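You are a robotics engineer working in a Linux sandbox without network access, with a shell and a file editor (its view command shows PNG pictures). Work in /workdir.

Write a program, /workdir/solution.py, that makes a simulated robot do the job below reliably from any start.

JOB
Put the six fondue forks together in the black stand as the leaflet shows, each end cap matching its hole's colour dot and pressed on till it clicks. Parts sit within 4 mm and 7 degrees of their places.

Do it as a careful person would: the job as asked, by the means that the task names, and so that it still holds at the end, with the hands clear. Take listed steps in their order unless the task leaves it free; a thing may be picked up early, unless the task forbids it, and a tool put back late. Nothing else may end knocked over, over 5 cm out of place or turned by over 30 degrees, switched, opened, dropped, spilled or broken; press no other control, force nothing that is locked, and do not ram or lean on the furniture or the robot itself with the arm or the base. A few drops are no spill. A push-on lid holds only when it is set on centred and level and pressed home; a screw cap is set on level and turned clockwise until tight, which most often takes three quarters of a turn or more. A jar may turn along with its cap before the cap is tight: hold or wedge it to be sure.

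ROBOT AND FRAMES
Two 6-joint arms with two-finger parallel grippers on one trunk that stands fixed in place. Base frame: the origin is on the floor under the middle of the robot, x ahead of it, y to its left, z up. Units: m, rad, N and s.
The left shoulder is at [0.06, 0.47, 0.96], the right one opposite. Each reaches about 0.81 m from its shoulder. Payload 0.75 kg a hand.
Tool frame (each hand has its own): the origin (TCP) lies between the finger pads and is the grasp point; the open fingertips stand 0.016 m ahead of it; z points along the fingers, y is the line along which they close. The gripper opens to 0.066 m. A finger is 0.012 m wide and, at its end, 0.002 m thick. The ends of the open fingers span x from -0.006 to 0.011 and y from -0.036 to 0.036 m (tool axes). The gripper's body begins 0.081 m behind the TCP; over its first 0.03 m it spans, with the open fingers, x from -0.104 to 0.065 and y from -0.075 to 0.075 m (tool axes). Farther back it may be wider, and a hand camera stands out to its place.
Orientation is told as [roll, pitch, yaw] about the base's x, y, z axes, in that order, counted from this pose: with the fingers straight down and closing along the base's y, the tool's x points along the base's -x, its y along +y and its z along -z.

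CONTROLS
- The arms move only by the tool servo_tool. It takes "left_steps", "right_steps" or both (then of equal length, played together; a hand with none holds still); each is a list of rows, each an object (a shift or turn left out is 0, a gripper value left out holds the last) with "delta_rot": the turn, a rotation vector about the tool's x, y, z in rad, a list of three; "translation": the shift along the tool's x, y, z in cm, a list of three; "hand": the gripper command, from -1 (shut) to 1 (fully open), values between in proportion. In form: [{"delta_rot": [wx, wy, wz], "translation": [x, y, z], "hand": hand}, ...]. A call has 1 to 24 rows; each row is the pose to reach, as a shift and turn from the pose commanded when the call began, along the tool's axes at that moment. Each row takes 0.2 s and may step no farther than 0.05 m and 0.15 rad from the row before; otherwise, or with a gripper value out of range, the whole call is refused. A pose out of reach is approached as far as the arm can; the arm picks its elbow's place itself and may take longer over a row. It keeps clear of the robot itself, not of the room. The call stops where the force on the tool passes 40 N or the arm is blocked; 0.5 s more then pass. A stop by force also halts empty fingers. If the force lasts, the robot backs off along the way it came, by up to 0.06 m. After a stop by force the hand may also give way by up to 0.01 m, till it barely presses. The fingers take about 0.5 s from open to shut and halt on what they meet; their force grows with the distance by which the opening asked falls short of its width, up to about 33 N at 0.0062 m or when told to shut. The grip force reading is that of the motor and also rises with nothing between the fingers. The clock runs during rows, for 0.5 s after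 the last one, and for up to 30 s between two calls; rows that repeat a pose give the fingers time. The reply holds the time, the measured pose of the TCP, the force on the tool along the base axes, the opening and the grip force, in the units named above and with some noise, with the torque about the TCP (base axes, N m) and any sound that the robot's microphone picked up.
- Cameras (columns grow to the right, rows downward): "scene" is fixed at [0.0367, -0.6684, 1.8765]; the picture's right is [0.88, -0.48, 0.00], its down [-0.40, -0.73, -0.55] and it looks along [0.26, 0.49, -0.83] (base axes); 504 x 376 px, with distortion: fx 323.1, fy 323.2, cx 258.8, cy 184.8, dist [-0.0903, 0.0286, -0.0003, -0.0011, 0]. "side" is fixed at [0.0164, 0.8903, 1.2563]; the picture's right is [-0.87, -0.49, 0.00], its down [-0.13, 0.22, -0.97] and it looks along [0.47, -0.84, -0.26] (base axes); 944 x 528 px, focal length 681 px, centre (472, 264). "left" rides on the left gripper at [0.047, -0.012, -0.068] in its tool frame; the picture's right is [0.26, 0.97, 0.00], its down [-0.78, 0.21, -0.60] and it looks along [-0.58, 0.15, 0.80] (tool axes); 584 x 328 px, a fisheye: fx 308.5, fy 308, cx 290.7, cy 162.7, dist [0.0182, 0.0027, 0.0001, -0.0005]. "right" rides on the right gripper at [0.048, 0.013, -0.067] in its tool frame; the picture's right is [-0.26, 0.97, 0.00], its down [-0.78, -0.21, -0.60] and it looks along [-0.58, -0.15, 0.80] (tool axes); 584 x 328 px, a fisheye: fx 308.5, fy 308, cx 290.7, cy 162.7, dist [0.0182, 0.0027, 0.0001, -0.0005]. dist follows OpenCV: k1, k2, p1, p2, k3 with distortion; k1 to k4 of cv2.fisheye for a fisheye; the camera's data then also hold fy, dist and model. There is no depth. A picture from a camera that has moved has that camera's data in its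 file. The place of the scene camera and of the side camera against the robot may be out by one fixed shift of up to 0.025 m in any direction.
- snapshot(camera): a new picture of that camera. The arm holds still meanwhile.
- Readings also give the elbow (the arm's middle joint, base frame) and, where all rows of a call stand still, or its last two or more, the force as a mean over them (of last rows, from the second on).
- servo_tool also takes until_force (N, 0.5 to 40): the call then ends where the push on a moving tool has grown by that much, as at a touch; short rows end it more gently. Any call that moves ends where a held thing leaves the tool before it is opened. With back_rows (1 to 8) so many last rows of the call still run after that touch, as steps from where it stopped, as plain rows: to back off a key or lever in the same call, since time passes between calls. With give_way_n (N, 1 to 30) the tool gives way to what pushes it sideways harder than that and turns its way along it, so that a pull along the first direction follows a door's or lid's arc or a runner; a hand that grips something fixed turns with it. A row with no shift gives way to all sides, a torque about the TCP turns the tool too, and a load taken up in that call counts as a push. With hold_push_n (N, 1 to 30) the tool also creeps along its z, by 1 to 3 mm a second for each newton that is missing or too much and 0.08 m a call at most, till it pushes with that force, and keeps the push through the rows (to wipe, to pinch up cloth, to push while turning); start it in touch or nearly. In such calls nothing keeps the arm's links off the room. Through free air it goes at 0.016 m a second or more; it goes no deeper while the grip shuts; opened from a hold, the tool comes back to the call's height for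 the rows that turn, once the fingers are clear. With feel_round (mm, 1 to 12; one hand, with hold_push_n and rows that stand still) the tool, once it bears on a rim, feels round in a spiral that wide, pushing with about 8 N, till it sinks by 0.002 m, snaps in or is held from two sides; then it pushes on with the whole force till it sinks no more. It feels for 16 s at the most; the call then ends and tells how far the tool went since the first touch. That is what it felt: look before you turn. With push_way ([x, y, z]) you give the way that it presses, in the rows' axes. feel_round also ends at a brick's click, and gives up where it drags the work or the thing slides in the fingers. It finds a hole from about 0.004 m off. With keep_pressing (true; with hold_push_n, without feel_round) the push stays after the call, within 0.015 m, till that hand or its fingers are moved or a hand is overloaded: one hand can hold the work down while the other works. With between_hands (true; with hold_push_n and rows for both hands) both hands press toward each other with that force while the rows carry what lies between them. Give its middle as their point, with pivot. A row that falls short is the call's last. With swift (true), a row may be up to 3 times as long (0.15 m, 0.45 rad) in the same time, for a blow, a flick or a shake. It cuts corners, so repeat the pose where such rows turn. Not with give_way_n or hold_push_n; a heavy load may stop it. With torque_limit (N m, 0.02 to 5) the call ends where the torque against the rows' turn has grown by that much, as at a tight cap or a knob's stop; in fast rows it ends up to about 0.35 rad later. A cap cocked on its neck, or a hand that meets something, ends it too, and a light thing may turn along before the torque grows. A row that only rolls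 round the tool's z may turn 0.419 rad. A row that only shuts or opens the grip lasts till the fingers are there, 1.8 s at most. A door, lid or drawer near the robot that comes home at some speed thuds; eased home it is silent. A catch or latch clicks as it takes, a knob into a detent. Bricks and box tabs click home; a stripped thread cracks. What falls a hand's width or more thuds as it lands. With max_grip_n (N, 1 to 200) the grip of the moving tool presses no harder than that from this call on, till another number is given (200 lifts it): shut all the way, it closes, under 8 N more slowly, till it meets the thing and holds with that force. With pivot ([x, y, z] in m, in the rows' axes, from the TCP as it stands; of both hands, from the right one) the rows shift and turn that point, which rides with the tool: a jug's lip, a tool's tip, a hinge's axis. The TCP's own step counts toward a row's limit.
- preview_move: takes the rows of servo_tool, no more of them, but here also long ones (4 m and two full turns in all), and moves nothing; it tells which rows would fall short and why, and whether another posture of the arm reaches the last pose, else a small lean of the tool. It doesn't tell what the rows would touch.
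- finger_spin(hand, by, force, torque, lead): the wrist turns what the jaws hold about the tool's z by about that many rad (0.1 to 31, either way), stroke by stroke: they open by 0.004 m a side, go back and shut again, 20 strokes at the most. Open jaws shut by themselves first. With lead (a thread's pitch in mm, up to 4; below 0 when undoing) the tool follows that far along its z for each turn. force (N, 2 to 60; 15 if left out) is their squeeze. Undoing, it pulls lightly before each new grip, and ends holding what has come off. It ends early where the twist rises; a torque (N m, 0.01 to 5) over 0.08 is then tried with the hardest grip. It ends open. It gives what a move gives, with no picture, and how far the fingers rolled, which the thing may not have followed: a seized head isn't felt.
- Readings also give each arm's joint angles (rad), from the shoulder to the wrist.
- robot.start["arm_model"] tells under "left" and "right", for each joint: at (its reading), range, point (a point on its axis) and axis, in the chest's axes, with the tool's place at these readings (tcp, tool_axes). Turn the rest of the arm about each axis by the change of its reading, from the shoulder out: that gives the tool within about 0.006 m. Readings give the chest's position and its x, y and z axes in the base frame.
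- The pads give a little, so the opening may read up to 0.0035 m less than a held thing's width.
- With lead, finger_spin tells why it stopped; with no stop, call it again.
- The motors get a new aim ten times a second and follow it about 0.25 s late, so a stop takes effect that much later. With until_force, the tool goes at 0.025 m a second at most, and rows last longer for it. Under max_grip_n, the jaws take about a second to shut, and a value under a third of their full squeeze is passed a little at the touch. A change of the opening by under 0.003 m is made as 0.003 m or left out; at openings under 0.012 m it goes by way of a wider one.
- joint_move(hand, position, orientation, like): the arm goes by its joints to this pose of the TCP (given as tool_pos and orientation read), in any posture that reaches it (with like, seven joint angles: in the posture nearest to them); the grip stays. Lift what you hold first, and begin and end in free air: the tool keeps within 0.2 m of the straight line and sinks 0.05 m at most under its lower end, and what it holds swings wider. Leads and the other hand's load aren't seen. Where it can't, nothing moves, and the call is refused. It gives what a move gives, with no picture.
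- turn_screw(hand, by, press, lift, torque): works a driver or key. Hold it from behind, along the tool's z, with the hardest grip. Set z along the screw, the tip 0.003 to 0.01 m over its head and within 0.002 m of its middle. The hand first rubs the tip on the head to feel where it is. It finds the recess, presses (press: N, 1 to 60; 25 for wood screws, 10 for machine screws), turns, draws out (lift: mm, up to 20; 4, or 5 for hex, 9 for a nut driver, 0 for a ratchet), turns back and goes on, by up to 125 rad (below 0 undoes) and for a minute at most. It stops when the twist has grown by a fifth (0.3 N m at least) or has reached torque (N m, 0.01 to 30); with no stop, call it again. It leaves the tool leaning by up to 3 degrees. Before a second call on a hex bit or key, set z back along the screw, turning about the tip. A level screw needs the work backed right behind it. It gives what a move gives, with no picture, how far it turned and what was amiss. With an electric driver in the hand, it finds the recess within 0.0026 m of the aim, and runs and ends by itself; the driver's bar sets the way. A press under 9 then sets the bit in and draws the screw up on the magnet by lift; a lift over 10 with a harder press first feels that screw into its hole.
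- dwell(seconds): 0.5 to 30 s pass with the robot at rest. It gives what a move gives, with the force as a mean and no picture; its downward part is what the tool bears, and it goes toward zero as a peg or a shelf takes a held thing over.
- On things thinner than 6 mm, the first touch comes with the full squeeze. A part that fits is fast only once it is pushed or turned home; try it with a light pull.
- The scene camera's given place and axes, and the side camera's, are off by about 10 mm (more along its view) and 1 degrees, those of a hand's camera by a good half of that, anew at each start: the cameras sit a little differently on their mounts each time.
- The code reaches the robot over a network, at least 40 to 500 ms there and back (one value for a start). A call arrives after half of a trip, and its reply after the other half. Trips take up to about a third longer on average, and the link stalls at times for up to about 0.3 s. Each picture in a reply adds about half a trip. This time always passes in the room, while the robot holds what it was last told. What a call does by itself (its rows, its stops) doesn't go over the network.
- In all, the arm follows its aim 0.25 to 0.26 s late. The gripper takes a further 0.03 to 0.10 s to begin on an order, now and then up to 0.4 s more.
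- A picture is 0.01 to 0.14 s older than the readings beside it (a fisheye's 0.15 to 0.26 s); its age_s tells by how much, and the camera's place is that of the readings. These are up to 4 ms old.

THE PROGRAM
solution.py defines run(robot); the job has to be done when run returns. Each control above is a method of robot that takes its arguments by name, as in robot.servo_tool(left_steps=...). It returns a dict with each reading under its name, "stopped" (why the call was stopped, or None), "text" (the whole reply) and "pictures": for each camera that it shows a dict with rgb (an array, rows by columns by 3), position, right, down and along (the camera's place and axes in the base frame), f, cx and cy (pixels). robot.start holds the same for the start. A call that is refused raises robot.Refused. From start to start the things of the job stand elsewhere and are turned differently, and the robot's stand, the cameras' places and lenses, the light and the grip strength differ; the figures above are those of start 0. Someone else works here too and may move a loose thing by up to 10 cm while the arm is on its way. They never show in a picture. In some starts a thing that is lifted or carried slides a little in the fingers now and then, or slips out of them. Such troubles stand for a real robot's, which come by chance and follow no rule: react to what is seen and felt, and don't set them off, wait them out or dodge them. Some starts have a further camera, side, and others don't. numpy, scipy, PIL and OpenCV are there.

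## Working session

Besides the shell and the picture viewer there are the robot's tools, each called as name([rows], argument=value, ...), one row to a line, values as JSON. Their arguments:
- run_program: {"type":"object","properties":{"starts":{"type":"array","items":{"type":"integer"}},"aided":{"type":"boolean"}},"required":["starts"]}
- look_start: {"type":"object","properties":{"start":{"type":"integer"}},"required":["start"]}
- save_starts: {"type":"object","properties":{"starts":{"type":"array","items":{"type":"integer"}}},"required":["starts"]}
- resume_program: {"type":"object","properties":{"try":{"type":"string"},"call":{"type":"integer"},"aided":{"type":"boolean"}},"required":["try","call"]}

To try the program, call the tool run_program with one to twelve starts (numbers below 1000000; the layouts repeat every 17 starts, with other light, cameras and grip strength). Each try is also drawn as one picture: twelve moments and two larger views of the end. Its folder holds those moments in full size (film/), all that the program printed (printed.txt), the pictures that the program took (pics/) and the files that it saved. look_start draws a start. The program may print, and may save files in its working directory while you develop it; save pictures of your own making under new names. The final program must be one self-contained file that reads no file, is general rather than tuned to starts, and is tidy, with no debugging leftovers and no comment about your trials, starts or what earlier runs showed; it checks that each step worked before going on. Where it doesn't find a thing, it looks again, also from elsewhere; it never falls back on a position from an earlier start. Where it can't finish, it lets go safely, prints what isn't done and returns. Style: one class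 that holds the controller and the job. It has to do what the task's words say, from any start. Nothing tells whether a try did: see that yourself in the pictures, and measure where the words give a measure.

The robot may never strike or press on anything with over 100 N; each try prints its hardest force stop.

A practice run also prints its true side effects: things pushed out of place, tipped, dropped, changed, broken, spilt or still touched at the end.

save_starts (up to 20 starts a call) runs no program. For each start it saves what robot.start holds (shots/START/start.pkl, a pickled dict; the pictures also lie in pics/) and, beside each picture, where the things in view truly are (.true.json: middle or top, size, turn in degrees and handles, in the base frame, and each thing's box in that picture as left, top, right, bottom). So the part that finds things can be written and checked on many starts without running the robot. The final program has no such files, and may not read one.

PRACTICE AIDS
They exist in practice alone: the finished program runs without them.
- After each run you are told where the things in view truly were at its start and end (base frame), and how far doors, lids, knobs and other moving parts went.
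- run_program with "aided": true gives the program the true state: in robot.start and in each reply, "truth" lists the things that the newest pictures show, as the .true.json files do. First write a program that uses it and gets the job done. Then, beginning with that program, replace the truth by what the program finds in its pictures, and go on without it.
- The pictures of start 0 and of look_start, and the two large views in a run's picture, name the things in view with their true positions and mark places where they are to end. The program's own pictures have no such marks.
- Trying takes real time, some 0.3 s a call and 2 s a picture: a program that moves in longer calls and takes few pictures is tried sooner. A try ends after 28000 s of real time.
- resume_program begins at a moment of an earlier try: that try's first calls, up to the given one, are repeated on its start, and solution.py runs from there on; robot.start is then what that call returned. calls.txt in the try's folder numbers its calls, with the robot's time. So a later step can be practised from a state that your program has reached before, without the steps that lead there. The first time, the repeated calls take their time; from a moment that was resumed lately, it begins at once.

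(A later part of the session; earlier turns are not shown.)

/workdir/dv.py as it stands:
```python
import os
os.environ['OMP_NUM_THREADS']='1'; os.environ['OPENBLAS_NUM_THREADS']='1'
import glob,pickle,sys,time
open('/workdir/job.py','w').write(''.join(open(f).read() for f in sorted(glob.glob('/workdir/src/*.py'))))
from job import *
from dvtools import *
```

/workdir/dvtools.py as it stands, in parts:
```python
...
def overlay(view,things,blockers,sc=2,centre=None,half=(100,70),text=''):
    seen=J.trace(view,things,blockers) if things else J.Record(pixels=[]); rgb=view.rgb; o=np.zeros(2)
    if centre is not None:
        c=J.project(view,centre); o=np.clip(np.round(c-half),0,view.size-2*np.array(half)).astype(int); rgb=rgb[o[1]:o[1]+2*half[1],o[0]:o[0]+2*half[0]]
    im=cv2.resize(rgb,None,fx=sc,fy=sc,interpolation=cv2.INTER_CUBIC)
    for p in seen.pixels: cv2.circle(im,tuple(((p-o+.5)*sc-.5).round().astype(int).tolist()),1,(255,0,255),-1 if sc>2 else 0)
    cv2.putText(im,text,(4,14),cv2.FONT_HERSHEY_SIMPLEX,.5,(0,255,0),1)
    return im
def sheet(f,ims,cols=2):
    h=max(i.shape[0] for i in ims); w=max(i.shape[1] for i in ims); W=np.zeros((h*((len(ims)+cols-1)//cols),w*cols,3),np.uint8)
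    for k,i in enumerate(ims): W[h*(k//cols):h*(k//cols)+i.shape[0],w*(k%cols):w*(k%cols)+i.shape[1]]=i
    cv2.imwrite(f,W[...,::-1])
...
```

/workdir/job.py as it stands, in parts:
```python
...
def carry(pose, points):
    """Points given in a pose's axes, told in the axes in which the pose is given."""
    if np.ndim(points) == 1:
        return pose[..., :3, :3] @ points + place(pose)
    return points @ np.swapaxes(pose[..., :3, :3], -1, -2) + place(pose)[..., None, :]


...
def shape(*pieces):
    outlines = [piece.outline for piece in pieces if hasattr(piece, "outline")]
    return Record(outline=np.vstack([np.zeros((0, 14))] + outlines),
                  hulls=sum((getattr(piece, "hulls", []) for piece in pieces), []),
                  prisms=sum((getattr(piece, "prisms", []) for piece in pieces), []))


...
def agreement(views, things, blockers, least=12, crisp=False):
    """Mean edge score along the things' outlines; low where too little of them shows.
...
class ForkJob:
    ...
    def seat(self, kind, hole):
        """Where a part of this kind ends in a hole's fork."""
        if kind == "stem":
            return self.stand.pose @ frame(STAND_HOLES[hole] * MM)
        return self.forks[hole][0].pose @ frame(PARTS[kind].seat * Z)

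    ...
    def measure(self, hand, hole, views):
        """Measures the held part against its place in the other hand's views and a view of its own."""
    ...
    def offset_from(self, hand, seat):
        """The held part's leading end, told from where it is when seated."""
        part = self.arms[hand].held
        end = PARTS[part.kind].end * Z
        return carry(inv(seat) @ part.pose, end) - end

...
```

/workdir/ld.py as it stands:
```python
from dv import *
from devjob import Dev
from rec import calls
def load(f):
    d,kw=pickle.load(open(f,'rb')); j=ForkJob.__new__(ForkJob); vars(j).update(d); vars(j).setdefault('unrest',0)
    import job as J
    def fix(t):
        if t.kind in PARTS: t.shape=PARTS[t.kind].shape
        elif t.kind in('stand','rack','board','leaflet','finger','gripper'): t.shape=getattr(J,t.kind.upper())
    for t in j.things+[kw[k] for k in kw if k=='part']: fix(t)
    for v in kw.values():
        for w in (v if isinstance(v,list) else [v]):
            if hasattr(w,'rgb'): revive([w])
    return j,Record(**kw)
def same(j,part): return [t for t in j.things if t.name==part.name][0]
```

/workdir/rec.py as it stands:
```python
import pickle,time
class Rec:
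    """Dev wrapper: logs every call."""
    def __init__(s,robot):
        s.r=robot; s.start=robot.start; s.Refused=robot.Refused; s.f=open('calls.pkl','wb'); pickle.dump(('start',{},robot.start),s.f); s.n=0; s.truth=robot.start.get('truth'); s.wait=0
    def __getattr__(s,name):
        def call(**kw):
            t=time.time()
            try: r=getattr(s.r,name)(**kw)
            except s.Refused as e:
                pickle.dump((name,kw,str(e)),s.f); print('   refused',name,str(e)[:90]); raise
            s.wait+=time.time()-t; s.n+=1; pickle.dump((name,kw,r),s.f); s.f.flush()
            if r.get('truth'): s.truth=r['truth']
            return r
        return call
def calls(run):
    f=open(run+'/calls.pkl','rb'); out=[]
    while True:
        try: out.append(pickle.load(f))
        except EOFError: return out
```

run_program(starts=[14,15,16,24,25,29], aided=true)

```text
start 14: the program ran to its end; ended at 2002 s after 832 calls; force stops 0; side effects: none; picture: runs/016_start14/film.png
truly, at the start (base frame, m): fork stand middle [0.506, 0.111, 0.97], turned -80.0 degrees; fork stem middle [0.372, -0.146, 1.023], turned -87.0 degrees; fork handle middle [0.405, 0.207, 0.953], turned -90.0 degrees; fork stem middle [0.414, -0.144, 1.023], turned -87.0 degrees; fork handle middle [0.405, 0.165, 0.953], turned -90.0 degrees; fork stem middle [0.374, -0.186, 1.023], turned -87.0 degrees; fork handle middle [0.404, 0.123, 0.953], turned -90.0 degrees; fork stem middle [0.416, -0.184, 1.023], turned -87.0 degrees; fork handle middle [0.404, 0.081, 0.953], turned -90.0 degrees; fork stem middle [0.376, -0.226, 1.023], turned -87.0 degrees; fork handle middle [0.404, 0.039, 0.953], turned -90.0 degrees; fork stem middle [0.418, -0.224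, 1.023], turned -87.0 degrees; fork handle middle [0.404, -0.003, 0.953], turned -90.0 degrees; end cap middle [0.358, 0.081, 0.92], turned -90.0 degrees; end cap middle [0.358, -0.003, 0.92], turned -90.0 degrees; end cap middle [0.318, 0.235, 0.908], turned 80.0 degrees
truly, at the end (base frame, m): fork stand middle [0.506, 0.111, 0.97], turned -80.0 degrees; fork stem middle [0.503, 0.131, 1.033], turned -16.0 degrees; fork handle middle [0.517, 0.048, 1.093], turned -75.0 degrees; fork stem middle [0.496, 0.173, 1.033], turned -41.0 degrees; fork handle middle [0.51, 0.09, 1.093], turned -72.0 degrees; fork stem middle [0.517, 0.048, 1.033], turned -42.0 degrees; fork handle middle [0.504, 0.131, 1.093], turned -71.0 degrees; fork stem middle [0.51, 0.09, 1.033], turned -51.0 degrees; fork handle middle [0.496, 0.173, 1.093], turned -27.0 degrees; fork stem middle [0.524, 0.007, 1.033], turned -52.0 degrees; fork handle middle [0.49, 0.214, 1.093], turned -61.0 degrees; fork stem middle [0.49, 0.214, 1.033], turned -47.0 degrees; fork handle middle [0.525, 0.008, 1.093], turned -55.0 degrees; end cap middle [0.489, 0.214, 1.143], turned -15.0 degrees; end cap middle [0.496, 0.173, 1.143], turned -86.0 degrees; end cap middle [0.503, 0.131, 1.143], turned 63.0 degrees
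Trying again: a cap is not where it should be.
All six forks are together and every cap has clicked.
[66 c832 2968s/3262s]

start 15: the program ran to its end; ended at 1966 s after 889 calls; force stops 0; side effects: none; picture: runs/016_start15/film.png
truly, at the start (base frame, m): fork stand middle [0.503, -0.012, 0.97], turned -90.0 degrees; fork stem middle [0.424, -0.233, 1.023], turned -120.0 degrees; fork handle middle [0.397, 0.115, 0.953], turned -90.0 degrees; fork stem middle [0.46, -0.254, 1.023], turned -120.0 degrees; fork handle middle [0.397, 0.073, 0.953], turned -90.0 degrees; fork stem middle [0.404, -0.268, 1.023], turned -120.0 degrees; fork handle middle [0.397, 0.031, 0.953], turned -90.0 degrees; fork stem middle [0.44, -0.289, 1.023], turned -120.0 degrees; fork handle middle [0.397, -0.011, 0.953], turned -90.0 degrees; fork stem middle [0.384, -0.303, 1.023], turned -120.0 degrees; fork handle middle [0.397, -0.053, 0.953], turned -90.0 degrees; fork stem middle [0.421, -0.324, 1.023], turned -120.0 degrees; fork handle middle [0.397, -0.095, 0.953], turned -90.0 degrees; end cap middle [0.351, -0.011, 0.92], turned -90.0 degrees; end cap middle [0.385, -0.14, 0.908], turned -109.0 degrees; end cap middle [0.321, 0.194, 0.908], turned -165.0 degrees
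truly, at the end (base frame, m): fork stand middle [0.503, -0.012, 0.97], turned -90.0 degrees; fork stem middle [0.503, -0.117, 1.033], turned -73.0 degrees; fork handle middle [0.503, 0.008, 1.093], turned -85.0 degrees; fork stem middle [0.503, -0.075, 1.033], turned -75.0 degrees; fork handle middle [0.504, 0.051, 1.093], turned -76.0 degrees; fork stem middle [0.503, 0.051, 1.033], turned -47.0 degrees; fork handle middle [0.503, 0.092, 1.093], turned -61.0 degrees; fork stem middle [0.503, -0.033, 1.033], turned -75.0 degrees; fork handle middle [0.504, -0.117, 1.093], turned -70.0 degrees; fork stem middle [0.503, 0.093, 1.033], turned -38.0 degrees; fork handle middle [0.503, -0.075, 1.093], turned -82.0 degrees; fork stem middle [0.503, 0.009, 1.033], turned -58.0 degrees; fork handle middle [0.503, -0.034, 1.093], turned -71.0 degrees; end cap middle [0.503, 0.093, 1.143], turned -114.0 degrees; end cap middle [0.503, 0.051, 1.143], turned 162.0 degrees; end cap middle [0.503, 0.009, 1.143], turned 127.0 degrees
Trying again: a stem does not go onto its place.
All six forks are together and every cap has clicked.
[67 c889 2957s/3299s]

start 16: the program ran to its end; ended at 1581 s after 718 calls; force stops 0; side effects: none; picture: runs/016_start16/film.png
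truly, at the start (base frame, m): fork stand middle [0.499, 0.066, 0.97], turned -103.0 degrees; fork stem middle [0.433, -0.144, 1.023], turned -95.0 degrees; fork handle middle [0.394, 0.186, 0.953], turned -90.0 degrees; fork stem middle [0.475, -0.148, 1.023], turned -95.0 degrees; fork handle middle [0.395, 0.144, 0.953], turned -90.0 degrees; fork stem middle [0.43, -0.184, 1.023], turned -95.0 degrees; fork handle middle [0.395, 0.102, 0.953], turned -90.0 degrees; fork stem middle [0.472, -0.188, 1.023], turned -95.0 degrees; fork handle middle [0.395, 0.06, 0.953], turned -90.0 degrees; fork stem middle [0.426, -0.224, 1.023], turned -95.0 degrees; fork handle middle [0.396, 0.018, 0.953], turned -90.0 degrees; fork stem middle [0.468, -0.228, 1.023], turned -95.0 degrees; fork handle middle [0.396, -0.024, 0.953], turned -90.0 degrees; end cap middle [0.349, 0.06, 0.92], turned -90.0 degrees; end cap middle [0.35, -0.024, 0.92], turned -90.0 degrees; end cap middle [0.303, 0.153, 0.908], turned 41.0 degrees
truly, at the end (base frame, m): fork stand middle [0.499, 0.066, 0.97], turned -103.0 degrees; fork stem middle [0.523, 0.168, 1.033], turned -52.0 degrees; fork handle middle [0.524, 0.168, 1.093], turned -72.0 degrees; fork stem middle [0.514, 0.127, 1.033], turned -23.0 degrees; fork handle middle [0.495, 0.046, 1.093], turned -92.0 degrees; fork stem middle [0.494, 0.046, 1.033], turned -39.0 degrees; fork handle middle [0.504, 0.086, 1.093], turned -88.0 degrees; fork stem middle [0.475, -0.036, 1.033], turned -72.0 degrees; fork handle middle [0.514, 0.127, 1.093], turned -21.0 degrees; fork stem middle [0.504, 0.086, 1.033], turned -36.0 degrees; fork handle middle [0.485, 0.005, 1.093], turned -43.0 degrees; fork stem middle [0.485, 0.005, 1.033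], turned -51.0 degrees; fork handle middle [0.475, -0.037, 1.093], turned -57.0 degrees; end cap middle [0.523, 0.168, 1.143], turned -94.0 degrees; end cap middle [0.514, 0.127, 1.143], turned -101.0 degrees; end cap middle [0.504, 0.086, 1.143], turned -43.0 degrees
Trying again: a stem is not where it should be.
All six forks are together and every cap has clicked.
[55 c718 2249s/2523s]

start 24: the program ran to its end; ended at 1911 s after 771 calls; force stops 0; side effects: juicer is still touched; picture: runs/016_start24/film.png
truly, at the start (base frame, m): fork stand middle [0.505, 0.09, 0.97], turned -90.0 degrees; fork stem middle [0.396, -0.125, 1.023], turned -88.0 degrees; fork handle middle [0.38, 0.199, 0.953], turned -88.0 degrees; fork stem middle [0.438, -0.123, 1.023], turned -88.0 degrees; fork handle middle [0.382, 0.157, 0.953], turned -88.0 degrees; fork stem middle [0.397, -0.165, 1.023], turned -88.0 degrees; fork handle middle [0.384, 0.115, 0.953], turned -88.0 degrees; fork stem middle [0.439, -0.163, 1.023], turned -88.0 degrees; fork handle middle [0.386, 0.073, 0.953], turned -88.0 degrees; fork stem middle [0.399, -0.205, 1.023], turned -88.0 degrees; fork handle middle [0.387, 0.031, 0.953], turned -88.0 degrees; fork stem middle [0.441, -0.203, 1.023], turned -88.0 degrees; fork handle middle [0.389, -0.011, 0.953], turned -88.0 degrees; end cap middle [0.34, 0.071, 0.92], turned -88.0 degrees; end cap middle [0.499, -0.088, 0.908], turned 171.0 degrees; end cap middle [0.329, 0.231, 0.908], turned -133.0 degrees
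truly, at the end (base frame, m): fork stand middle [0.505, 0.09, 0.97], turned -90.0 degrees; fork stem middle [0.505, -0.015, 1.033], turned -26.0 degrees; fork handle middle [0.505, 0.026, 1.093], turned -84.0 degrees; fork stem middle [0.505, 0.195, 1.033], turned -34.0 degrees; fork handle middle [0.505, 0.068, 1.093], turned -80.0 degrees; fork stem middle [0.505, 0.111, 1.033], turned -51.0 degrees; fork handle middle [0.506, 0.111, 1.093], turned -79.0 degrees; fork stem middle [0.505, 0.069, 1.033], turned -60.0 degrees; fork handle middle [0.506, 0.195, 1.093], turned -20.0 degrees; fork stem middle [0.505, 0.027, 1.033], turned -49.0 degrees; fork handle middle [0.505, 0.152, 1.093], turned -76.0 degrees; fork stem middle [0.505, 0.153, 1.033], turned -52.0 degrees; fork handle middle [0.505, -0.014, 1.093], turned -45.0 degrees; end cap middle [0.343, 0.072, 0.92], turned -90.0 degrees; end cap middle [0.499, -0.088, 0.908], turned 171.0 degrees; end cap middle [0.505, 0.111, 1.143], turned -36.0 degrees
Trying again: a cap is not in the hand.
Trying again: the right arm finds no clear way.
Trying again: the right arm finds no clear way.
Trying again: the right arm finds no clear way.
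Trying again: the right arm finds no clear way.
Trying again: the right arm finds no clear way.
Trying again: the right arm finds no clear way.
Trying again: the right arm finds no clear way.
Trying again: the right arm finds no clear way.
Trying again: the right arm finds no clear way.
Trying again: the right arm finds no clear way.
Trying again: the right arm finds no clear way.
Not finished: the right arm finds no clear way.
Fork 1 lacks its cap.
Fork 2 lacks its cap.
The hands are not clear: the right arm finds no clear way.
[59 c771 2717s/3172s]

start 25: the program ran to its end; ended at 1765 s after 842 calls; force stops 0; side effects: none; picture: runs/016_start25/film.png
truly, at the start (base frame, m): fork stand middle [0.512, 0.166, 0.97], turned -96.0 degrees; fork stem middle [0.432, -0.065, 1.023], turned -74.0 degrees; fork handle middle [0.397, 0.265, 0.953], turned -90.0 degrees; fork stem middle [0.473, -0.054, 1.023], turned -74.0 degrees; fork handle middle [0.397, 0.223, 0.953], turned -90.0 degrees; fork stem middle [0.443, -0.103, 1.023], turned -74.0 degrees; fork handle middle [0.397, 0.181, 0.953], turned -90.0 degrees; fork stem middle [0.483, -0.092, 1.023], turned -74.0 degrees; fork handle middle [0.397, 0.139, 0.953], turned -90.0 degrees; fork stem middle [0.454, -0.142, 1.023], turned -74.0 degrees; fork handle middle [0.397, 0.097, 0.953], turned -90.0 degrees; fork stem middle [0.494, -0.131, 1.023], turned -74.0 degrees; fork handle middle [0.397, 0.055, 0.953], turned -90.0 degrees; end cap middle [0.435, 0.149, 0.908], turned -125.0 degrees; end cap middle [0.3, 0.073, 0.908], turned 67.0 degrees; end cap middle [0.341, 0.302, 0.908], turned 10.0 degrees
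truly, at the end (base frame, m): fork stand middle [0.512, 0.166, 0.97], turned -96.0 degrees; fork stem middle [0.506, 0.103, 1.033], turned -57.0 degrees; fork handle middle [0.52, 0.228, 1.093], turned -73.0 degrees; fork stem middle [0.524, 0.27, 1.033], turned -36.0 degrees; fork handle middle [0.515, 0.186, 1.093], turned -109.0 degrees; fork stem middle [0.519, 0.228, 1.033], turned -46.0 degrees; fork handle middle [0.511, 0.144, 1.093], turned -102.0 degrees; fork stem middle [0.514, 0.187, 1.033], turned -49.0 degrees; fork handle middle [0.502, 0.062, 1.093], turned -79.0 degrees; fork stem middle [0.511, 0.145, 1.033], turned -15.0 degrees; fork handle middle [0.505, 0.103, 1.093], turned -102.0 degrees; fork stem middle [0.502, 0.062, 1.033], turned -62.0 degrees; fork handle middle [0.524, 0.27, 1.093], turned -85.0 degrees; end cap middle [0.524, 0.27, 1.143], turned -172.0 degrees; end cap middle [0.519, 0.228, 1.143], turned 76.0 degrees; end cap middle [0.514, 0.187, 1.143], turned -104.0 degrees
Trying again: a cap is not where it should be.
All six forks are together and every cap has clicked.
[68 c842 2477s/2742s]

start 29: the program ran to its end; ended at 1858 s after 830 calls; force stops 0; side effects: none; picture: runs/016_start29/film.png
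truly, at the start (base frame, m): fork stand middle [0.505, 0.116, 0.97], turned -85.0 degrees; fork stem middle [0.355, -0.157, 1.023], turned -70.0 degrees; fork handle middle [0.416, 0.193, 0.953], turned -91.0 degrees; fork stem middle [0.394, -0.143, 1.023], turned -70.0 degrees; fork handle middle [0.415, 0.151, 0.953], turned -91.0 degrees; fork stem middle [0.369, -0.195, 1.023], turned -70.0 degrees; fork handle middle [0.414, 0.109, 0.953], turned -91.0 degrees; fork stem middle [0.408, -0.18, 1.023], turned -70.0 degrees; fork handle middle [0.412, 0.067, 0.953], turned -91.0 degrees; fork stem middle [0.382, -0.232, 1.023], turned -70.0 degrees; fork handle middle [0.411, 0.025, 0.953], turned -91.0 degrees; fork stem middle [0.422, -0.218, 1.023], turned -70.0 degrees; fork handle middle [0.41, -0.017, 0.953], turned -91.0 degrees; end cap middle [0.367, 0.068, 0.92], turned -91.0 degrees; end cap middle [0.364, -0.015, 0.92], turned -91.0 degrees; end cap middle [0.309, 0.193, 0.908], turned -175.0 degrees
truly, at the end (base frame, m): fork stand middle [0.505, 0.116, 0.97], turned -85.0 degrees; fork stem middle [0.511, 0.053, 1.033], turned -4.0 degrees; fork handle middle [0.511, 0.053, 1.093], turned -72.0 degrees; fork stem middle [0.503, 0.137, 1.033], turned -47.0 degrees; fork handle middle [0.508, 0.095, 1.093], turned -76.0 degrees; fork stem middle [0.5, 0.179, 1.033], turned -33.0 degrees; fork handle middle [0.504, 0.136, 1.093], turned -74.0 degrees; fork stem middle [0.496, 0.221, 1.033], turned 1.0 degrees; fork handle middle [0.5, 0.179, 1.093], turned -31.0 degrees; fork stem middle [0.515, 0.012, 1.033], turned -51.0 degrees; fork handle middle [0.496, 0.22, 1.093], turned -44.0 degrees; fork stem middle [0.507, 0.095, 1.033], turned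 -107.0 degrees; fork handle middle [0.514, 0.012, 1.093], turned -17.0 degrees; end cap middle [0.496, 0.221, 1.143], turned -122.0 degrees; end cap middle [0.5, 0.179, 1.143], turned -79.0 degrees; end cap middle [0.503, 0.137, 1.143], turned -153.0 degrees
Trying again: a cap is not where it should be.
All six forks are together and every cap has clicked.
[67 c830 2754s/3069s]
```

```bash
cd /workdir; for s in 24; do echo == $s; grep -n -B14 -A8 -m2 TROUBLE runs/016_start$s/log.txt | cut -c1-240; done; grep -n -E "PLAN cap|keep|identify" runs/016_start24/log.txt | cut -c1-200
```

```text
== 24
262-    grip 13.7 mm 33 N
263-w41 call 730
264-[58 c740 2399s/2690s]  meas q [0.7  0.62 0.53] off [-1.5  1.2 25.7] -> [ 0.2 -2.3 26.6] tilt 0.4 seat 0.0 eyes [(228, 52, 6), (314, 8, 11), (87, -12, 22)] true-est [ 0.   1.1 -0.9] tilt 1
265-    settle [ 0.4 -0.4  2.6] -> [ 0.4 -0.1 -0.6] ang 0.37 n 2
266-    lower to -1: [ 0.3 -0.5  2. ] F [5.0, -6.0, 3.7] w 13.7
267-    !! None {'heard': 'snap'}
268-    press True F 14.524 off [ 0.9 -0.9  0.6] from 2.0 [-2.6, 1.4, 15.4]
269-w42 call 750
270-[58 c750 2486s/2797s] PLAN cap right cap 1083 [500. -87. 900.] -> [ 0.35 -0.01  0.91] ease 0.17 tilt 45 h 12
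271-    settle [ 1.3 -2.4  1.8] -> [-0.8  1.4  1.2] ang 0.50 n 2
272-[59 c757 2534s/2845s]  spot cap q 0.71 moved [-0.8  2.1  0. ]  true-est [ 0.3 -1.2  0. ] tilt 0 1
273-    settle [ 2.9 -0.7 17.9] -> [ 2.5  1.  15.7] ang 2.72 n 7
274-    grip 0.0 mm 24 N
275-w43 call 767
276:    TROUBLE a cap is not in the hand
277-w44 call 770
278:    TROUBLE the right arm finds no clear way
279-w45 call 771
280-    TROUBLE the right arm finds no clear way
281-w46 call 771
282-    TROUBLE the right arm finds no clear way
283-w47 call 771
284-    TROUBLE the right arm finds no clear way
285-w48 call 771
286-    TROUBLE the right arm finds no clear way
195:[45 c570 1609s/1757s]  identify 1 0.76 [('0.70', [341, 73, 920], '', 0), ('0.69', [342, 171, 920], '', 4), ('0.69', [442, 119, 908], '', 5), ('0.68', [361, -4, 920], '', 3), ('0.65', [332, 232, 90
196:    keep cap 898 [341.  73. 920.] axis [0. 0. 1.] 0 true-est [-1.4  2.1  0. ] tilt 0
197:    keep cap 918 [342. 171. 920.] axis [0. 0. 1.] 4 
198:    keep cap 913 [442. 119. 908.] axis [0. 0. 1.] 5 
199:    keep cap 908 [361.  -4. 920.] axis [0. 0. 1.] 3 
200:    keep cap 926 [332. 232. 908.] axis [0. 0. 1.] 2 true-est [-2.   1.3  0. ] tilt 0
201:[46 c573 1616s/1772s]  identify 2 0.74 [('0.49', [562, 218, 908], 'L', 4), ('0.36', [620, 224, 906], 'L', 4)]
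202:[47 c576 1626s/1792s]  identify 3 0.61 [('0.57', [503, -86, 908], '', 1)]
203:[48 c582 1655s/1823s]  identify 1 0.52 [('0.80', [500, -87, 908], '', 1)]
204:    keep cap 1083 [500. -87. 908.] axis [0. 0. 1.] 1 true-est [-0.5  0.9  0. ] tilt 0
206:[48 c582 1655s/1839s] PLAN cap left cap 918 [342. 171. 912.] -> 4 ease 0.33 tilt 30 h 12
218:[50 c614 1819s/2026s] PLAN cap left cap 908 [361.  -4. 912.] -> 3 ease 0.33 tilt 30 h 12
230:[52 c648 1955s/2195s] PLAN cap left cap 913 [442. 119. 900.] -> [ 0.35 -0.01  0.91] ease 0.23 tilt 68 h 12
238:[53 c672 2050s/2305s] PLAN cap right cap 913 [353. -10. 912.] -> 5 ease 0.33 tilt 30 h 12
250:[55 c703 2218s/2498s] PLAN cap left cap 926 [332. 232. 900.] -> [0.35 0.12 0.91] ease 0.03 tilt 75 h 12
258:[56 c720 2310s/2599s] PLAN cap left cap 926 [348. 116. 912.] -> 2 ease 0.33 tilt 30 h 12
270:[58 c750 2486s/2797s] PLAN cap right cap 1083 [500. -87. 900.] -> [ 0.35 -0.01  0.91] ease 0.17 tilt 45 h 12
```

```bash
cd /workdir && for s in 14 15 16 25 29; do echo == $s; grep -n -B7 -A9 -m1 TROUBLE runs/016_start$s/log.txt | cut -c1-230; done
```

```text
== 14
239-    lower to -1: [-0.1 -0.7  3.3] F [7.5, 7.4, 4.5] w 13.3
240-    !! None {'heard': 'snap'}
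241-    press True F 18.584000000000003 off [ 0.   0.1 -0. ] from 3.3 [4.8, 4.4, 21.8]
242-w36 call 688
243-[55 c688 2121s/2363s] PLAN cap left cap 939 [360.  42. 912.] -> 3 ease 0.33 tilt 30 h 12
244-    settle [0.1 1.4 3.4] -> [0.1 1.4 3.4] ang 0.69 n 0
245-[56 c693 2148s/2391s]  spot cap q 0.00 moved [8.7 6.1 0. ] FAIL  4
246:    TROUBLE a cap is not where it should be
247-w37 call 693
248-[57 c697 2158s/2405s]  identify 1 0.79 [('0.70', [405, 20, 920], '', 3), ('0.61', [607, 71, 907], 'L', 5), ('0.37', [610, 19, 908], 'L', 4), ('0.36', [609, -2, 907], 'L', 4)]
249-[58 c700 2167s/2416s]  identify 1 0.63 [('0.72', [405, 19, 920], '', 3)]
250-    keep cap 1210 [405.  19. 920.] axis [0. 0. 1.] 3 
251-w38 call 700
252-[58 c700 2167s/2429s] PLAN cap left cap 1210 [405.  19. 912.] -> 3 ease 0.26 tilt 45 h 12
253-    settle [ 0.6 -0.4  1.8] -> [ 0.6 -0.4  1.8] ang 0.85 n 0
254-[59 c704 2190s/2452s]  spot cap q 0.71 moved [0.5 0.1 0. ]   3
255-    settle [-0.7 -0.2  2. ] -> [-0.1  0.5  0.6] ang 0.24 n 2
== 15
53-    settle [0.1 0.7 2.3] -> [-0.5  0.6 -0.6] ang 0.14 n 1
54-    lower to 107: [  0.3  -0.3 118.2] F [3.2, 6.0, 3.6] w 3.1
55-    lower to 132: [ -1.6   0.6 132. ] F [-4.6, -7.9, -3.2] w 3.1
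56-[13 c232 571s/675s]  meas q [0.6  0.56 0.59] off [ -1.3   0.4 131.9] -> [ -0.3   3.  131.5] tilt 0.9 seat 0.0 eyes [(238, -42, 17), (275, -23, 10), (160, 15, 63)] true-est [-2.4  1.  -0.5] tilt 1
57-    settle [-0.4  0.6  1.1] -> [-0.4  0.6  1.1] ang 0.27 n 0
58-    lower to 107: [ -0.6   0.4 117.8] F [3.7, 7.1, 3.4] w 3.1
59-    lower to 132: [  0.8  -0.6 131. ] F [-5.2, -6.9, -2.2] w 3.1
60:    TROUBLE a stem does not go onto its place
61-w05 call 235
62-[14 c244 600s/706s]  meas q [0.55 0.57 0.62] off [  2.8   0.5 129.2] -> [  1.4  -2.1 129.2] tilt 1.1 seat 0.0 eyes [(371, -53, 23), (329, -9, 25), (160, 15, 63)] true-est [-2.2  0.9 -1.2] tilt 1
63-    settle [-1.7  0.6  1.7] -> [ 0.3 -0.9 -0.2] ang 0.25 n 3
64-    lower to 107: [ -1.1   1.7 117.9] F [3.7, 7.0, 3.3] w 3.1
65-    lower to 132: [ -0.   -1.4 131.3] F [-4.4, -7.8, -2.9] w 3.1
66-[15 c259 634s/741s]  meas q [0.62 0.6  0.6 ] off [ -0.   -1.4 131.3] -> [ -0.5  -2.  131.3] tilt 0.2 seat 0.0 eyes [(263, -54, 23), (239, -26, 14), (162, 14, 63)] true-est [-1.2  0.1 -1.3] tilt 1
67-    settle [-0.5  0.9  0.9] -> [-0.   0.3  0.7] ang 0.16 n 1
68-    lower to 107: [ -0.8   0.  117.9] F [3.7, 8.2, 3.7] w 3.1
69-    lower to 132: [ -0.6  -0.9 131.6] F [-4.9, -7.7, -3.7] w 3.1
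== 16
10-w02 call 97
11-[2 c107 275s/367s]  meas q [0.33 0.44 0.7 ] off [  0.    0.5 130.7] -> [ -0.6   0.5 132.8] tilt 0.9 seat 0.0 eyes [(300, 46, 19), (340, 105, 6), (164, 19, 62)] true-est [ 0.1  1.7 -1.8] tilt 0
12-    settle [-0.9 -0.1 -2.2] -> [ 0.4 -0.5  1.4] ang 0.21 n 1
13-    lower to 107: [  0.4   0.4 103.7] F [-0.1, 1.5, 1.1] w 2.8
14-    lower to 25: [ 0.  -0.6 22.2] F [0.9, -0.1, 2.2] w 2.8
15-    lower to -4: [0.5 1.5 1.2] F [1.0, -0.6, 5.2] w 2.8
16-[3 c117 297s/390s]  spot stem q 0.34 moved [-0.3  1.   0. ] FAIL true-est [ 0.6 -0.3 -0. ] tilt 0 
17:    TROUBLE a stem is not where it should be
18-w03 call 117
19-[4 c123 311s/410s]  identify 1 0.63 [('0.60', [522, 175, 1033], '', ''), ('0.55', [468, 92, 908], 'L', ''), ('0.45', [412, 111, 920], 'L', ''), ('0.38', [413, 109, 907], 'L', '')]
20-[5 c126 320s/421s]  identify 1 0.31 [('0.62', [523, 175, 1033], '', '')]
21-    keep stem 372 [ 523.  175. 1033.] axis [0. 0. 1.]  true-est [-1.5  0.8 -0. ] tilt 0
22-w04 call 126
23-[5 c126 320s/425s] PLAN stem left stem 167 [ 477. -142. 1030.] -> 1 ease 0.16 tilt -0 h 50
24-    settle [-0.7  0.4  1. ] -> [-0.7  0.4  1. ] ang 0.38 n 0
25-[6 c130 332s/437s]  spot stem q 0.75 moved [-1.2 -0.7  0. ]  true-est [ 0.4  0.9 -0.3] tilt 0 
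26-    settle [-1.4 -0.7 -0.1] -> [-0.2 -0.2  1.3] ang 0.14 n 1
== 25
271-    lower to -1: [0.5 0.2 1.9] F [8.0, -3.3, 7.1] w 13.8
272-    !! None {'heard': 'snap'}
273-    press True F 18.098 off [ 0.3 -0.   0.2] from 1.9 [-5.0, 2.5, 15.1]
274-w42 call 747
275-[60 c747 2075s/2312s] PLAN cap left cap 956 [303.  75. 900.] -> 1 ease 0.31 tilt 60 h 12
276-    settle [ 0.2 -1.9  1.5] -> [ 0.2 -1.9  1.5] ang 0.63 n 0
277-[61 c755 2108s/2345s]  spot cap q 0.00 moved [0. 0. 0.] FAIL  4
278:    TROUBLE a cap is not where it should be
279-w43 call 755
280-[62 c759 2117s/2359s]  identify 1 0.74 [('0.42', [321, 141, 908], '', 5), ('0.38', [411, 50, 920], 'L', 4)]
281-[63 c762 2128s/2377s]  identify 2 0.64 [('0.63', [313, 152, 908], '', 1)]
282-[64 c765 2138s/2389s]  identify 1 0.71 [('0.79', [314, 152, 908], '', 1)]
283-    keep cap 1379 [314. 152. 908.] axis [0. 0. 1.] 1 true-est [-1.   0.1  0. ] tilt 0
284-w44 call 765
285-[64 c765 2138s/2395s] PLAN cap left cap 1379 [314. 152. 900.] -> 1 ease 0.30 tilt 60 h 12
286-    settle [ 1.2 -0.9  2.2] -> [ 1.2 -0.9  2.2] ang 0.72 n 0
287-[65 c770 2159s/2415s]  spot cap q 0.69 moved [-0.5  0.7  0. ]  true-est [-0.6 -0.6  0. ] tilt 0 1
== 29
220-    lower to -1: [-0.7 -0.8  1.9] F [4.9, -6.1, 2.0] w 14.0
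221-    !! None {'heard': 'snap'}
222-    press True F 19.08 off [ 0.1  0.4 -0.2] from 1.9 [0.2, -0.4, 19.1]
223-w34 call 632
224-[52 c632 1730s/1954s] PLAN cap right cap 890 [365. 108. 912.] -> 5 ease 0.33 tilt 30 h 12
225-    settle [-0.4 -0.   1. ] -> [-0.4 -0.   1. ] ang 0.22 n 0
226-[53 c637 1757s/1981s]  spot cap q 0.00 moved [1.5 3.8 0. ] FAIL  4
227:    TROUBLE a cap is not where it should be
228-w35 call 637
229-[54 c642 1771s/2003s]  identify 1 0.71 [('0.79', [396, 159, 920], '', 5), ('0.42', [361, -37, 908], '', None), ('0.41', [423, 210, 919], 'L', 1)]
230-[55 c645 1782s/2017s]  identify 1 0.69 [('0.86', [396, 159, 920], '', 5)]
231-    keep cap 1161 [396. 159. 920.] axis [0. 0. 1.] 5 
232-w36 call 645
233-[55 c645 1782s/2042s] PLAN cap left cap 1161 [396. 159. 912.] -> 5 ease 0.18 tilt 30 h 12
234-    settle [-0.3  0.4  1.9] -> [-0.3  0.4  1.9] ang 0.80 n 0
235-[56 c649 1805s/2064s]  spot cap q 0.61 moved [1.6 0.2 0. ]   5
236-    settle [ 0.1  1.1 -2. ] -> [-0.3 -0.1 -1.5] ang 0.46 n 1
```

View /workdir/runs/016_start24/film.png

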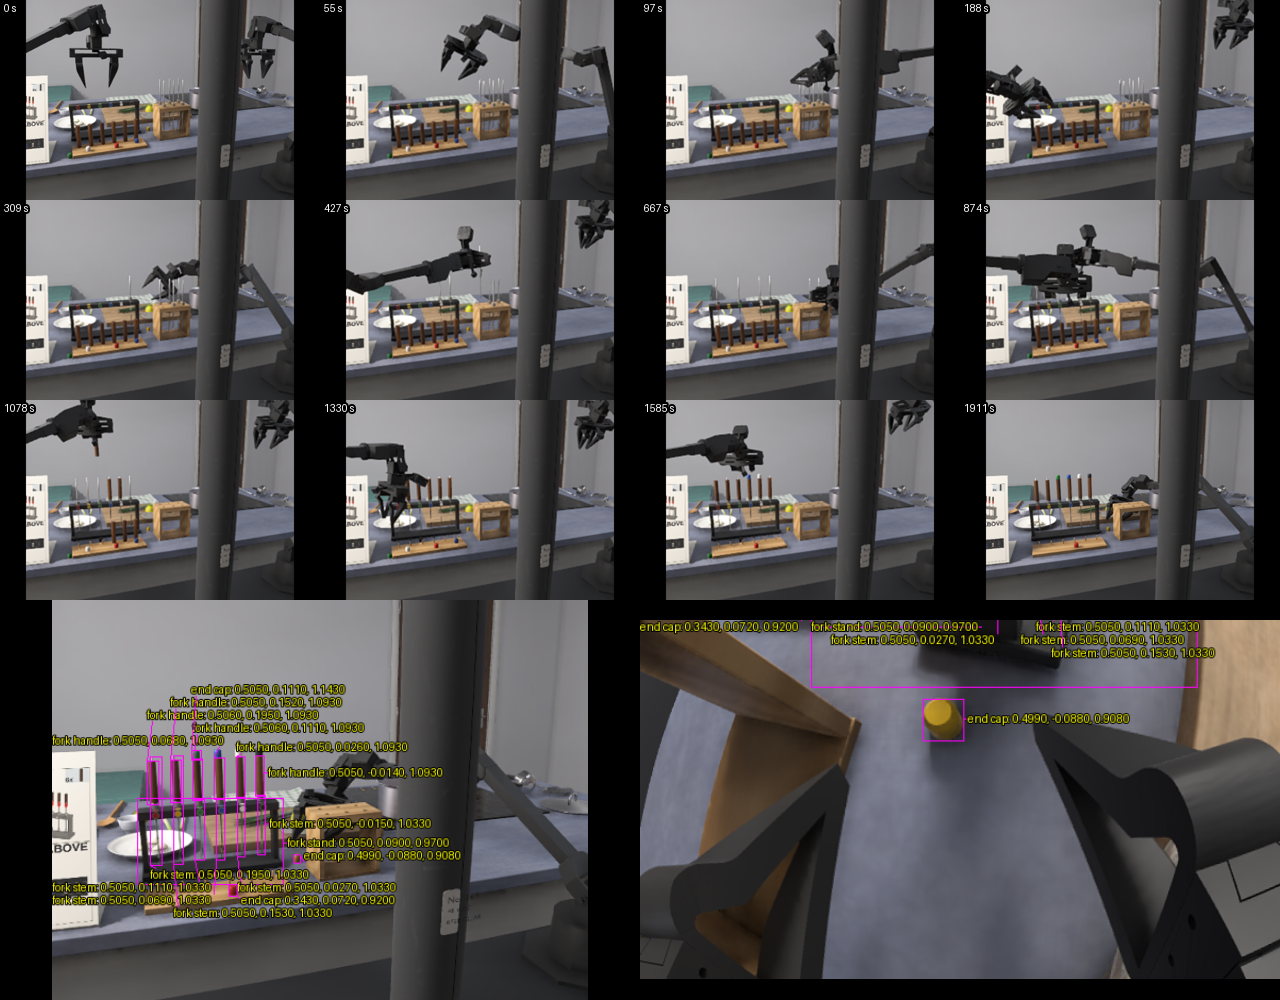

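```bash
cd /workdir && sed -n 22,90p runs/016_start15/log.txt | grep -v "lower to 132" | cut -c1-230; ls shots runs/016_start24 | head -40; ls runs/016_start24/film runs/016_start24/pics | head -30
```

```text
[5 c135 341s/432s]  meas q [0.55 0.46 0.55] off [  0.9  -0.2 134. ] -> [  0.8   0.9 134.3] tilt 0.5 seat 0.0 eyes [(227, -47, 17), (343, -5, 10), (164, 29, 63)] true-est [-3.2  1.5 -2.3] tilt 0
    settle [ 0.   0.1 -2. ] -> [ 0.   0.1 -2. ] ang 0.21 n 0
    lower to 107: [ -0.   -0.5 118.9] F [5.0, 6.4, 4.2] w 3.1
[6 c146 370s/463s]  meas q [0.64 0.58 0.61] off [ -0.7  -1.4 133.9] -> [ -1.   -2.2 133.3] tilt 0.4 seat 0.0 eyes [(260, -43, 18), (324, 0, 21), (164, 27, 62)] true-est [-2.4  1.1 -1.3] tilt 0
    settle [-1.4  0.1 -2.6] -> [-0.   0.4  0.4] ang 0.32 n 4
    lower to 107: [ -0.6   0.  106.3] F [4.5, 8.3, 0.1] w 3.1
    lower to 25: [-1.1  0.3 27. ] F [-0.5, -0.2, 1.8] w 3.1
    lower to -4: [-0.6  0.9  1.7] F [-0.5, 0.9, 3.3] w 3.1
[7 c159 402s/495s]  spot stem q 0.74 moved [-0.1 -0.4  0. ]  true-est [ 0.1  0.4 -0. ] tilt 0 
w03 call 159
[7 c159 402s/498s] PLAN stem right stem 168 [ 403. -270. 1030.] -> 1 ease 1.02 tilt -0 h 50
    settle [-1.4  0.2  1.5] -> [-1.4  0.2  1.5] ang 0.55 n 0
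[8 c164 413s/510s]  spot stem q 0.76 moved [-0.7  0.5  0. ]  true-est [-0.3 -0.1 -0.3] tilt 0 
    settle [-0.8 -0.9  1.1] -> [-0.2  0.1 -1.4] ang 0.26 n 1
    grip 2.9 mm 30 N
w04 call 169
[9 c179 451s/550s]  meas q [0.59 0.57 0.6 ] off [  1.7  -2.1 135.4] -> [  3.2  -2.2 133.8] tilt 0.5 seat 0.0 eyes [(205, -48, 18), (268, -14, 19), (166, 16, 62)] true-est [-1.2  0.4 -0.8] tilt 0
    settle [ 0.1 -0.9  1.4] -> [ 0.1 -0.5  1.8] ang 0.26 n 2
    lower to 107: [ -2.    2.8 117.3] F [3.3, 5.0, 6.5] w 3.1
[10 c192 477s/577s]  meas q [0.67 0.62 0.62] off [  0.7   0.1 131.9] -> [  0.9  -1.1 132.3] tilt 0.1 seat 0.0 eyes [(259, -39, 22), (288, -52, 10), (163, 15, 63)] true-est [-1.1 -0.2 -1.3] tilt 1
    settle [-1.6  0.8 -3.4] -> [ 0.1 -0.7 -1.2] ang 0.30 n 1
    lower to 107: [ -0.6  -0.5 117.7] F [2.0, 3.2, 1.4] w 3.1
[11 c204 503s/605s]  meas q [0.48 0.63 0.34] off [ -0.3  -0.1 134.1] -> [  1.1   0.7 134.2] tilt 0.3 seat 0.0 eyes [(310, -32, 24), (272, -54, 21), (164, 17, 64)] true-est [-2.1  0.6 -1.2] tilt 1
    settle [-0.4 -1.3 -1. ] -> [0.1 0.5 1.6] ang 0.27 n 4
    lower to 107: [ -1.3   1.2 117.7] F [4.6, 6.0, 4.0] w 3.1
[12 c219 538s/641s]  meas q [0.54 0.52 0.62] off [  1.4  -1.2 130.2] -> [  0.8  -2.7 130.7] tilt 0.7 seat 0.0 eyes [(359, -62, 20), (309, -8, 8), (162, 16, 63)] true-est [-1.6 -0.  -1.7] tilt 1
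    settle [0.1 0.7 2.3] -> [-0.5  0.6 -0.6] ang 0.14 n 1
    lower to 107: [  0.3  -0.3 118.2] F [3.2, 6.0, 3.6] w 3.1
[13 c232 571s/675s]  meas q [0.6  0.56 0.59] off [ -1.3   0.4 131.9] -> [ -0.3   3.  131.5] tilt 0.9 seat 0.0 eyes [(238, -42, 17), (275, -23, 10), (160, 15, 63)] true-est [-2.4  1.  -0.5] tilt 1
    settle [-0.4  0.6  1.1] -> [-0.4  0.6  1.1] ang 0.27 n 0
    lower to 107: [ -0.6   0.4 117.8] F [3.7, 7.1, 3.4] w 3.1
    TROUBLE a stem does not go onto its place
w05 call 235
[14 c244 600s/706s]  meas q [0.55 0.57 0.62] off [  2.8   0.5 129.2] -> [  1.4  -2.1 129.2] tilt 1.1 seat 0.0 eyes [(371, -53, 23), (329, -9, 25), (160, 15, 63)] true-est [-2.2  0.9 -1.2] tilt 1
    settle [-1.7  0.6  1.7] -> [ 0.3 -0.9 -0.2] ang 0.25 n 3
    lower to 107: [ -1.1   1.7 117.9] F [3.7, 7.0, 3.3] w 3.1
[15 c259 634s/741s]  meas q [0.62 0.6  0.6 ] off [ -0.   -1.4 131.3] -> [ -0.5  -2.  131.3] tilt 0.2 seat 0.0 eyes [(263, -54, 23), (239, -26, 14), (162, 14, 63)] true-est [-1.2  0.1 -1.3] tilt 1
    settle [-0.5  0.9  0.9] -> [-0.   0.3  0.7] ang 0.16 n 1
    lower to 107: [ -0.8   0.  117.9] F [3.7, 8.2, 3.7] w 3.1
[16 c274 675s/784s]  meas q [0.61 0.6  0.39] off [ -0.9  -0.9 131.6] -> [ -1.1  -0.8 131.5] tilt 1.1 seat 0.0 eyes [(291, -51, 21), (375, -4, 24), (161, 18, 63)] true-est [-1.6  1.4 -1.5] tilt 1
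    settle [-0.7  0.1  1.2] -> [-0.7  0.1  1.2] ang 0.40 n 0
    lower to 107: [ -1.7  -0.5 117.8] F [3.3, 8.4, 2.9] w 3.1
[17 c285 705s/815s]  meas q [0.55 0.55 0.61] off [ -1.2  -0.9 129.9] -> [ -0.1  -2.1 130.4] tilt 0.6 seat 0.0 eyes [(281, -61, 20), (320, -6, 6), (161, 15, 62)] true-est [-1.   0.8 -1.4] tilt 0
    settle [-0.2 -0.5  2. ] -> [-0.2 -0.5  2. ] ang 0.14 n 0
    lower to 107: [ -0.9  -0.  118.3] F [3.2, 6.6, 5.0] w 3.1
[18 c296 732s/844s]  meas q [0.66 0.57 0.36] off [ -0.7  -0.6 130.7] -> [ -1.3  -0.3 130.8] tilt 1.0 seat 0.0 eyes [(239, -36, 13), (352, -7, 22), (160, 18, 63)] true-est [-2.1  0.9 -1.7] tilt 1
    settle [0.4 0.8 1.6] -> [ 0.  -0.8  0.2] ang 0.42 n 1
    lower to 107: [  0.2   0.2 107.6] F [4.7, 6.6, 0.1] w 3.1
    lower to 25: [-2.5 -1.3 26.6] F [-0.3, 0.7, 1.8] w 3.1
    lower to -4: [-0.6  1.7  1.6] F [0.8, 1.2, 3.8] w 3.1
[19 c306 757s/869s]  spot stem q 0.65 moved [-0.1 -0.1  0. ]  true-est [ 0.1  0.1 -0. ] tilt 0 
w06 call 306
[19 c306 757s/873s] PLAN stem right stem 171 [ 419. -326. 1030.] -> 2 ease 1.02 tilt 8 h 50
    settle [-0.   0.5  3.1] -> [-0.   0.5  3.1] ang 0.46 n 0
[20 c311 768s/884s]  spot stem q 0.80 moved [ 0.8 -0.6  0. ]  true-est [-1.4  0.5 -0.3] tilt 0 
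    settle [-1.5 -0.8  0.2] -> [-0.2  0.  -0.5] ang 0.50 n 3
    grip 2.9 mm 30 N
w07 call 318
runs/016_start24:
001_spot.jpg
001_spot.pkl
002_meas.jpg
002_meas.pkl
003_spot.jpg
003_spot.pkl
004_spot.jpg
004_spot.pkl
005_meas.jpg
005_meas.pkl
006_spot.jpg
006_spot.pkl
007_spot.jpg
007_spot.pkl
008_meas.jpg
008_meas.pkl
009_spot.jpg
009_spot.pkl
010_spot.jpg
010_spot.pkl
011_meas.jpg
011_meas.pkl
012_meas.jpg
012_meas.pkl
013_spot.jpg
013_spot.pkl
014_spot.jpg
014_spot.pkl
015_meas.jpg
015_meas.pkl
016_spot.jpg
016_spot.pkl
017_spot.jpg
017_spot.pkl
018_meas.jpg
018_meas.pkl
019_spot.jpg
019_spot.pkl
020_spot.jpg
runs/016_start24/film:
00_0s.png
01_55s.png
02_97s.png
03_188s.png
04_309s.png
05_427s.png
06_667s.png
07_874s.png
08_1078s.png
09_1330s.png
10_1585s.png
11_1911s.png

runs/016_start24/pics:
000_left.json
000_left.png
000_right.json
000_right.png
000_scene.json
000_scene.png
000_side.json
000_side.png
005_left.json
005_left.png
010_right.json
010_right.png
014_left.json
014_left.png
018_left.json
```

```bash
cd /workdir && cat > t28.py <<'E'
from ld import *
ims=[]
for f in sys.argv[1:]:
    j,a=load('runs/%s_meas.pkl'%f); part=j.arms[a.hand].held; j.snap=lambda h:a.own
    j.measure(a.hand,a.hole,a.views); seat=j.seat(part.kind,a.hole); K=PARTS[part.kind]
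    T=[t for t in j.things if len(t.shape.outline)]
    for v in a.views+[a.own]:
        ims.append(overlay(v,T,j.things,6,carry(seat,(K.depth+K.end+.018)*Z),(35,42),text=f[4:]))
    print(f,j.offset_from(a.hand,seat)*1000,[round(agreement([v],[j.stand],j.things),2) for v in a.views+[a.own]])
sheet('t.jpg',ims,3)
E
python3 t28.py 016_start15/010 016_start15/015 016_start15/016
```

```text
016_start15/010 [  0.88  -1.11 132.27] [np.float64(0.66), np.float64(0.5), 0.0]
016_start15/015 [ -0.53  -1.96 131.33] [np.float64(0.54), np.float64(0.71), 0.0]
016_start15/016 [ -1.05  -0.82 131.48] [np.float64(0.55), np.float64(0.64), 0.0]
```

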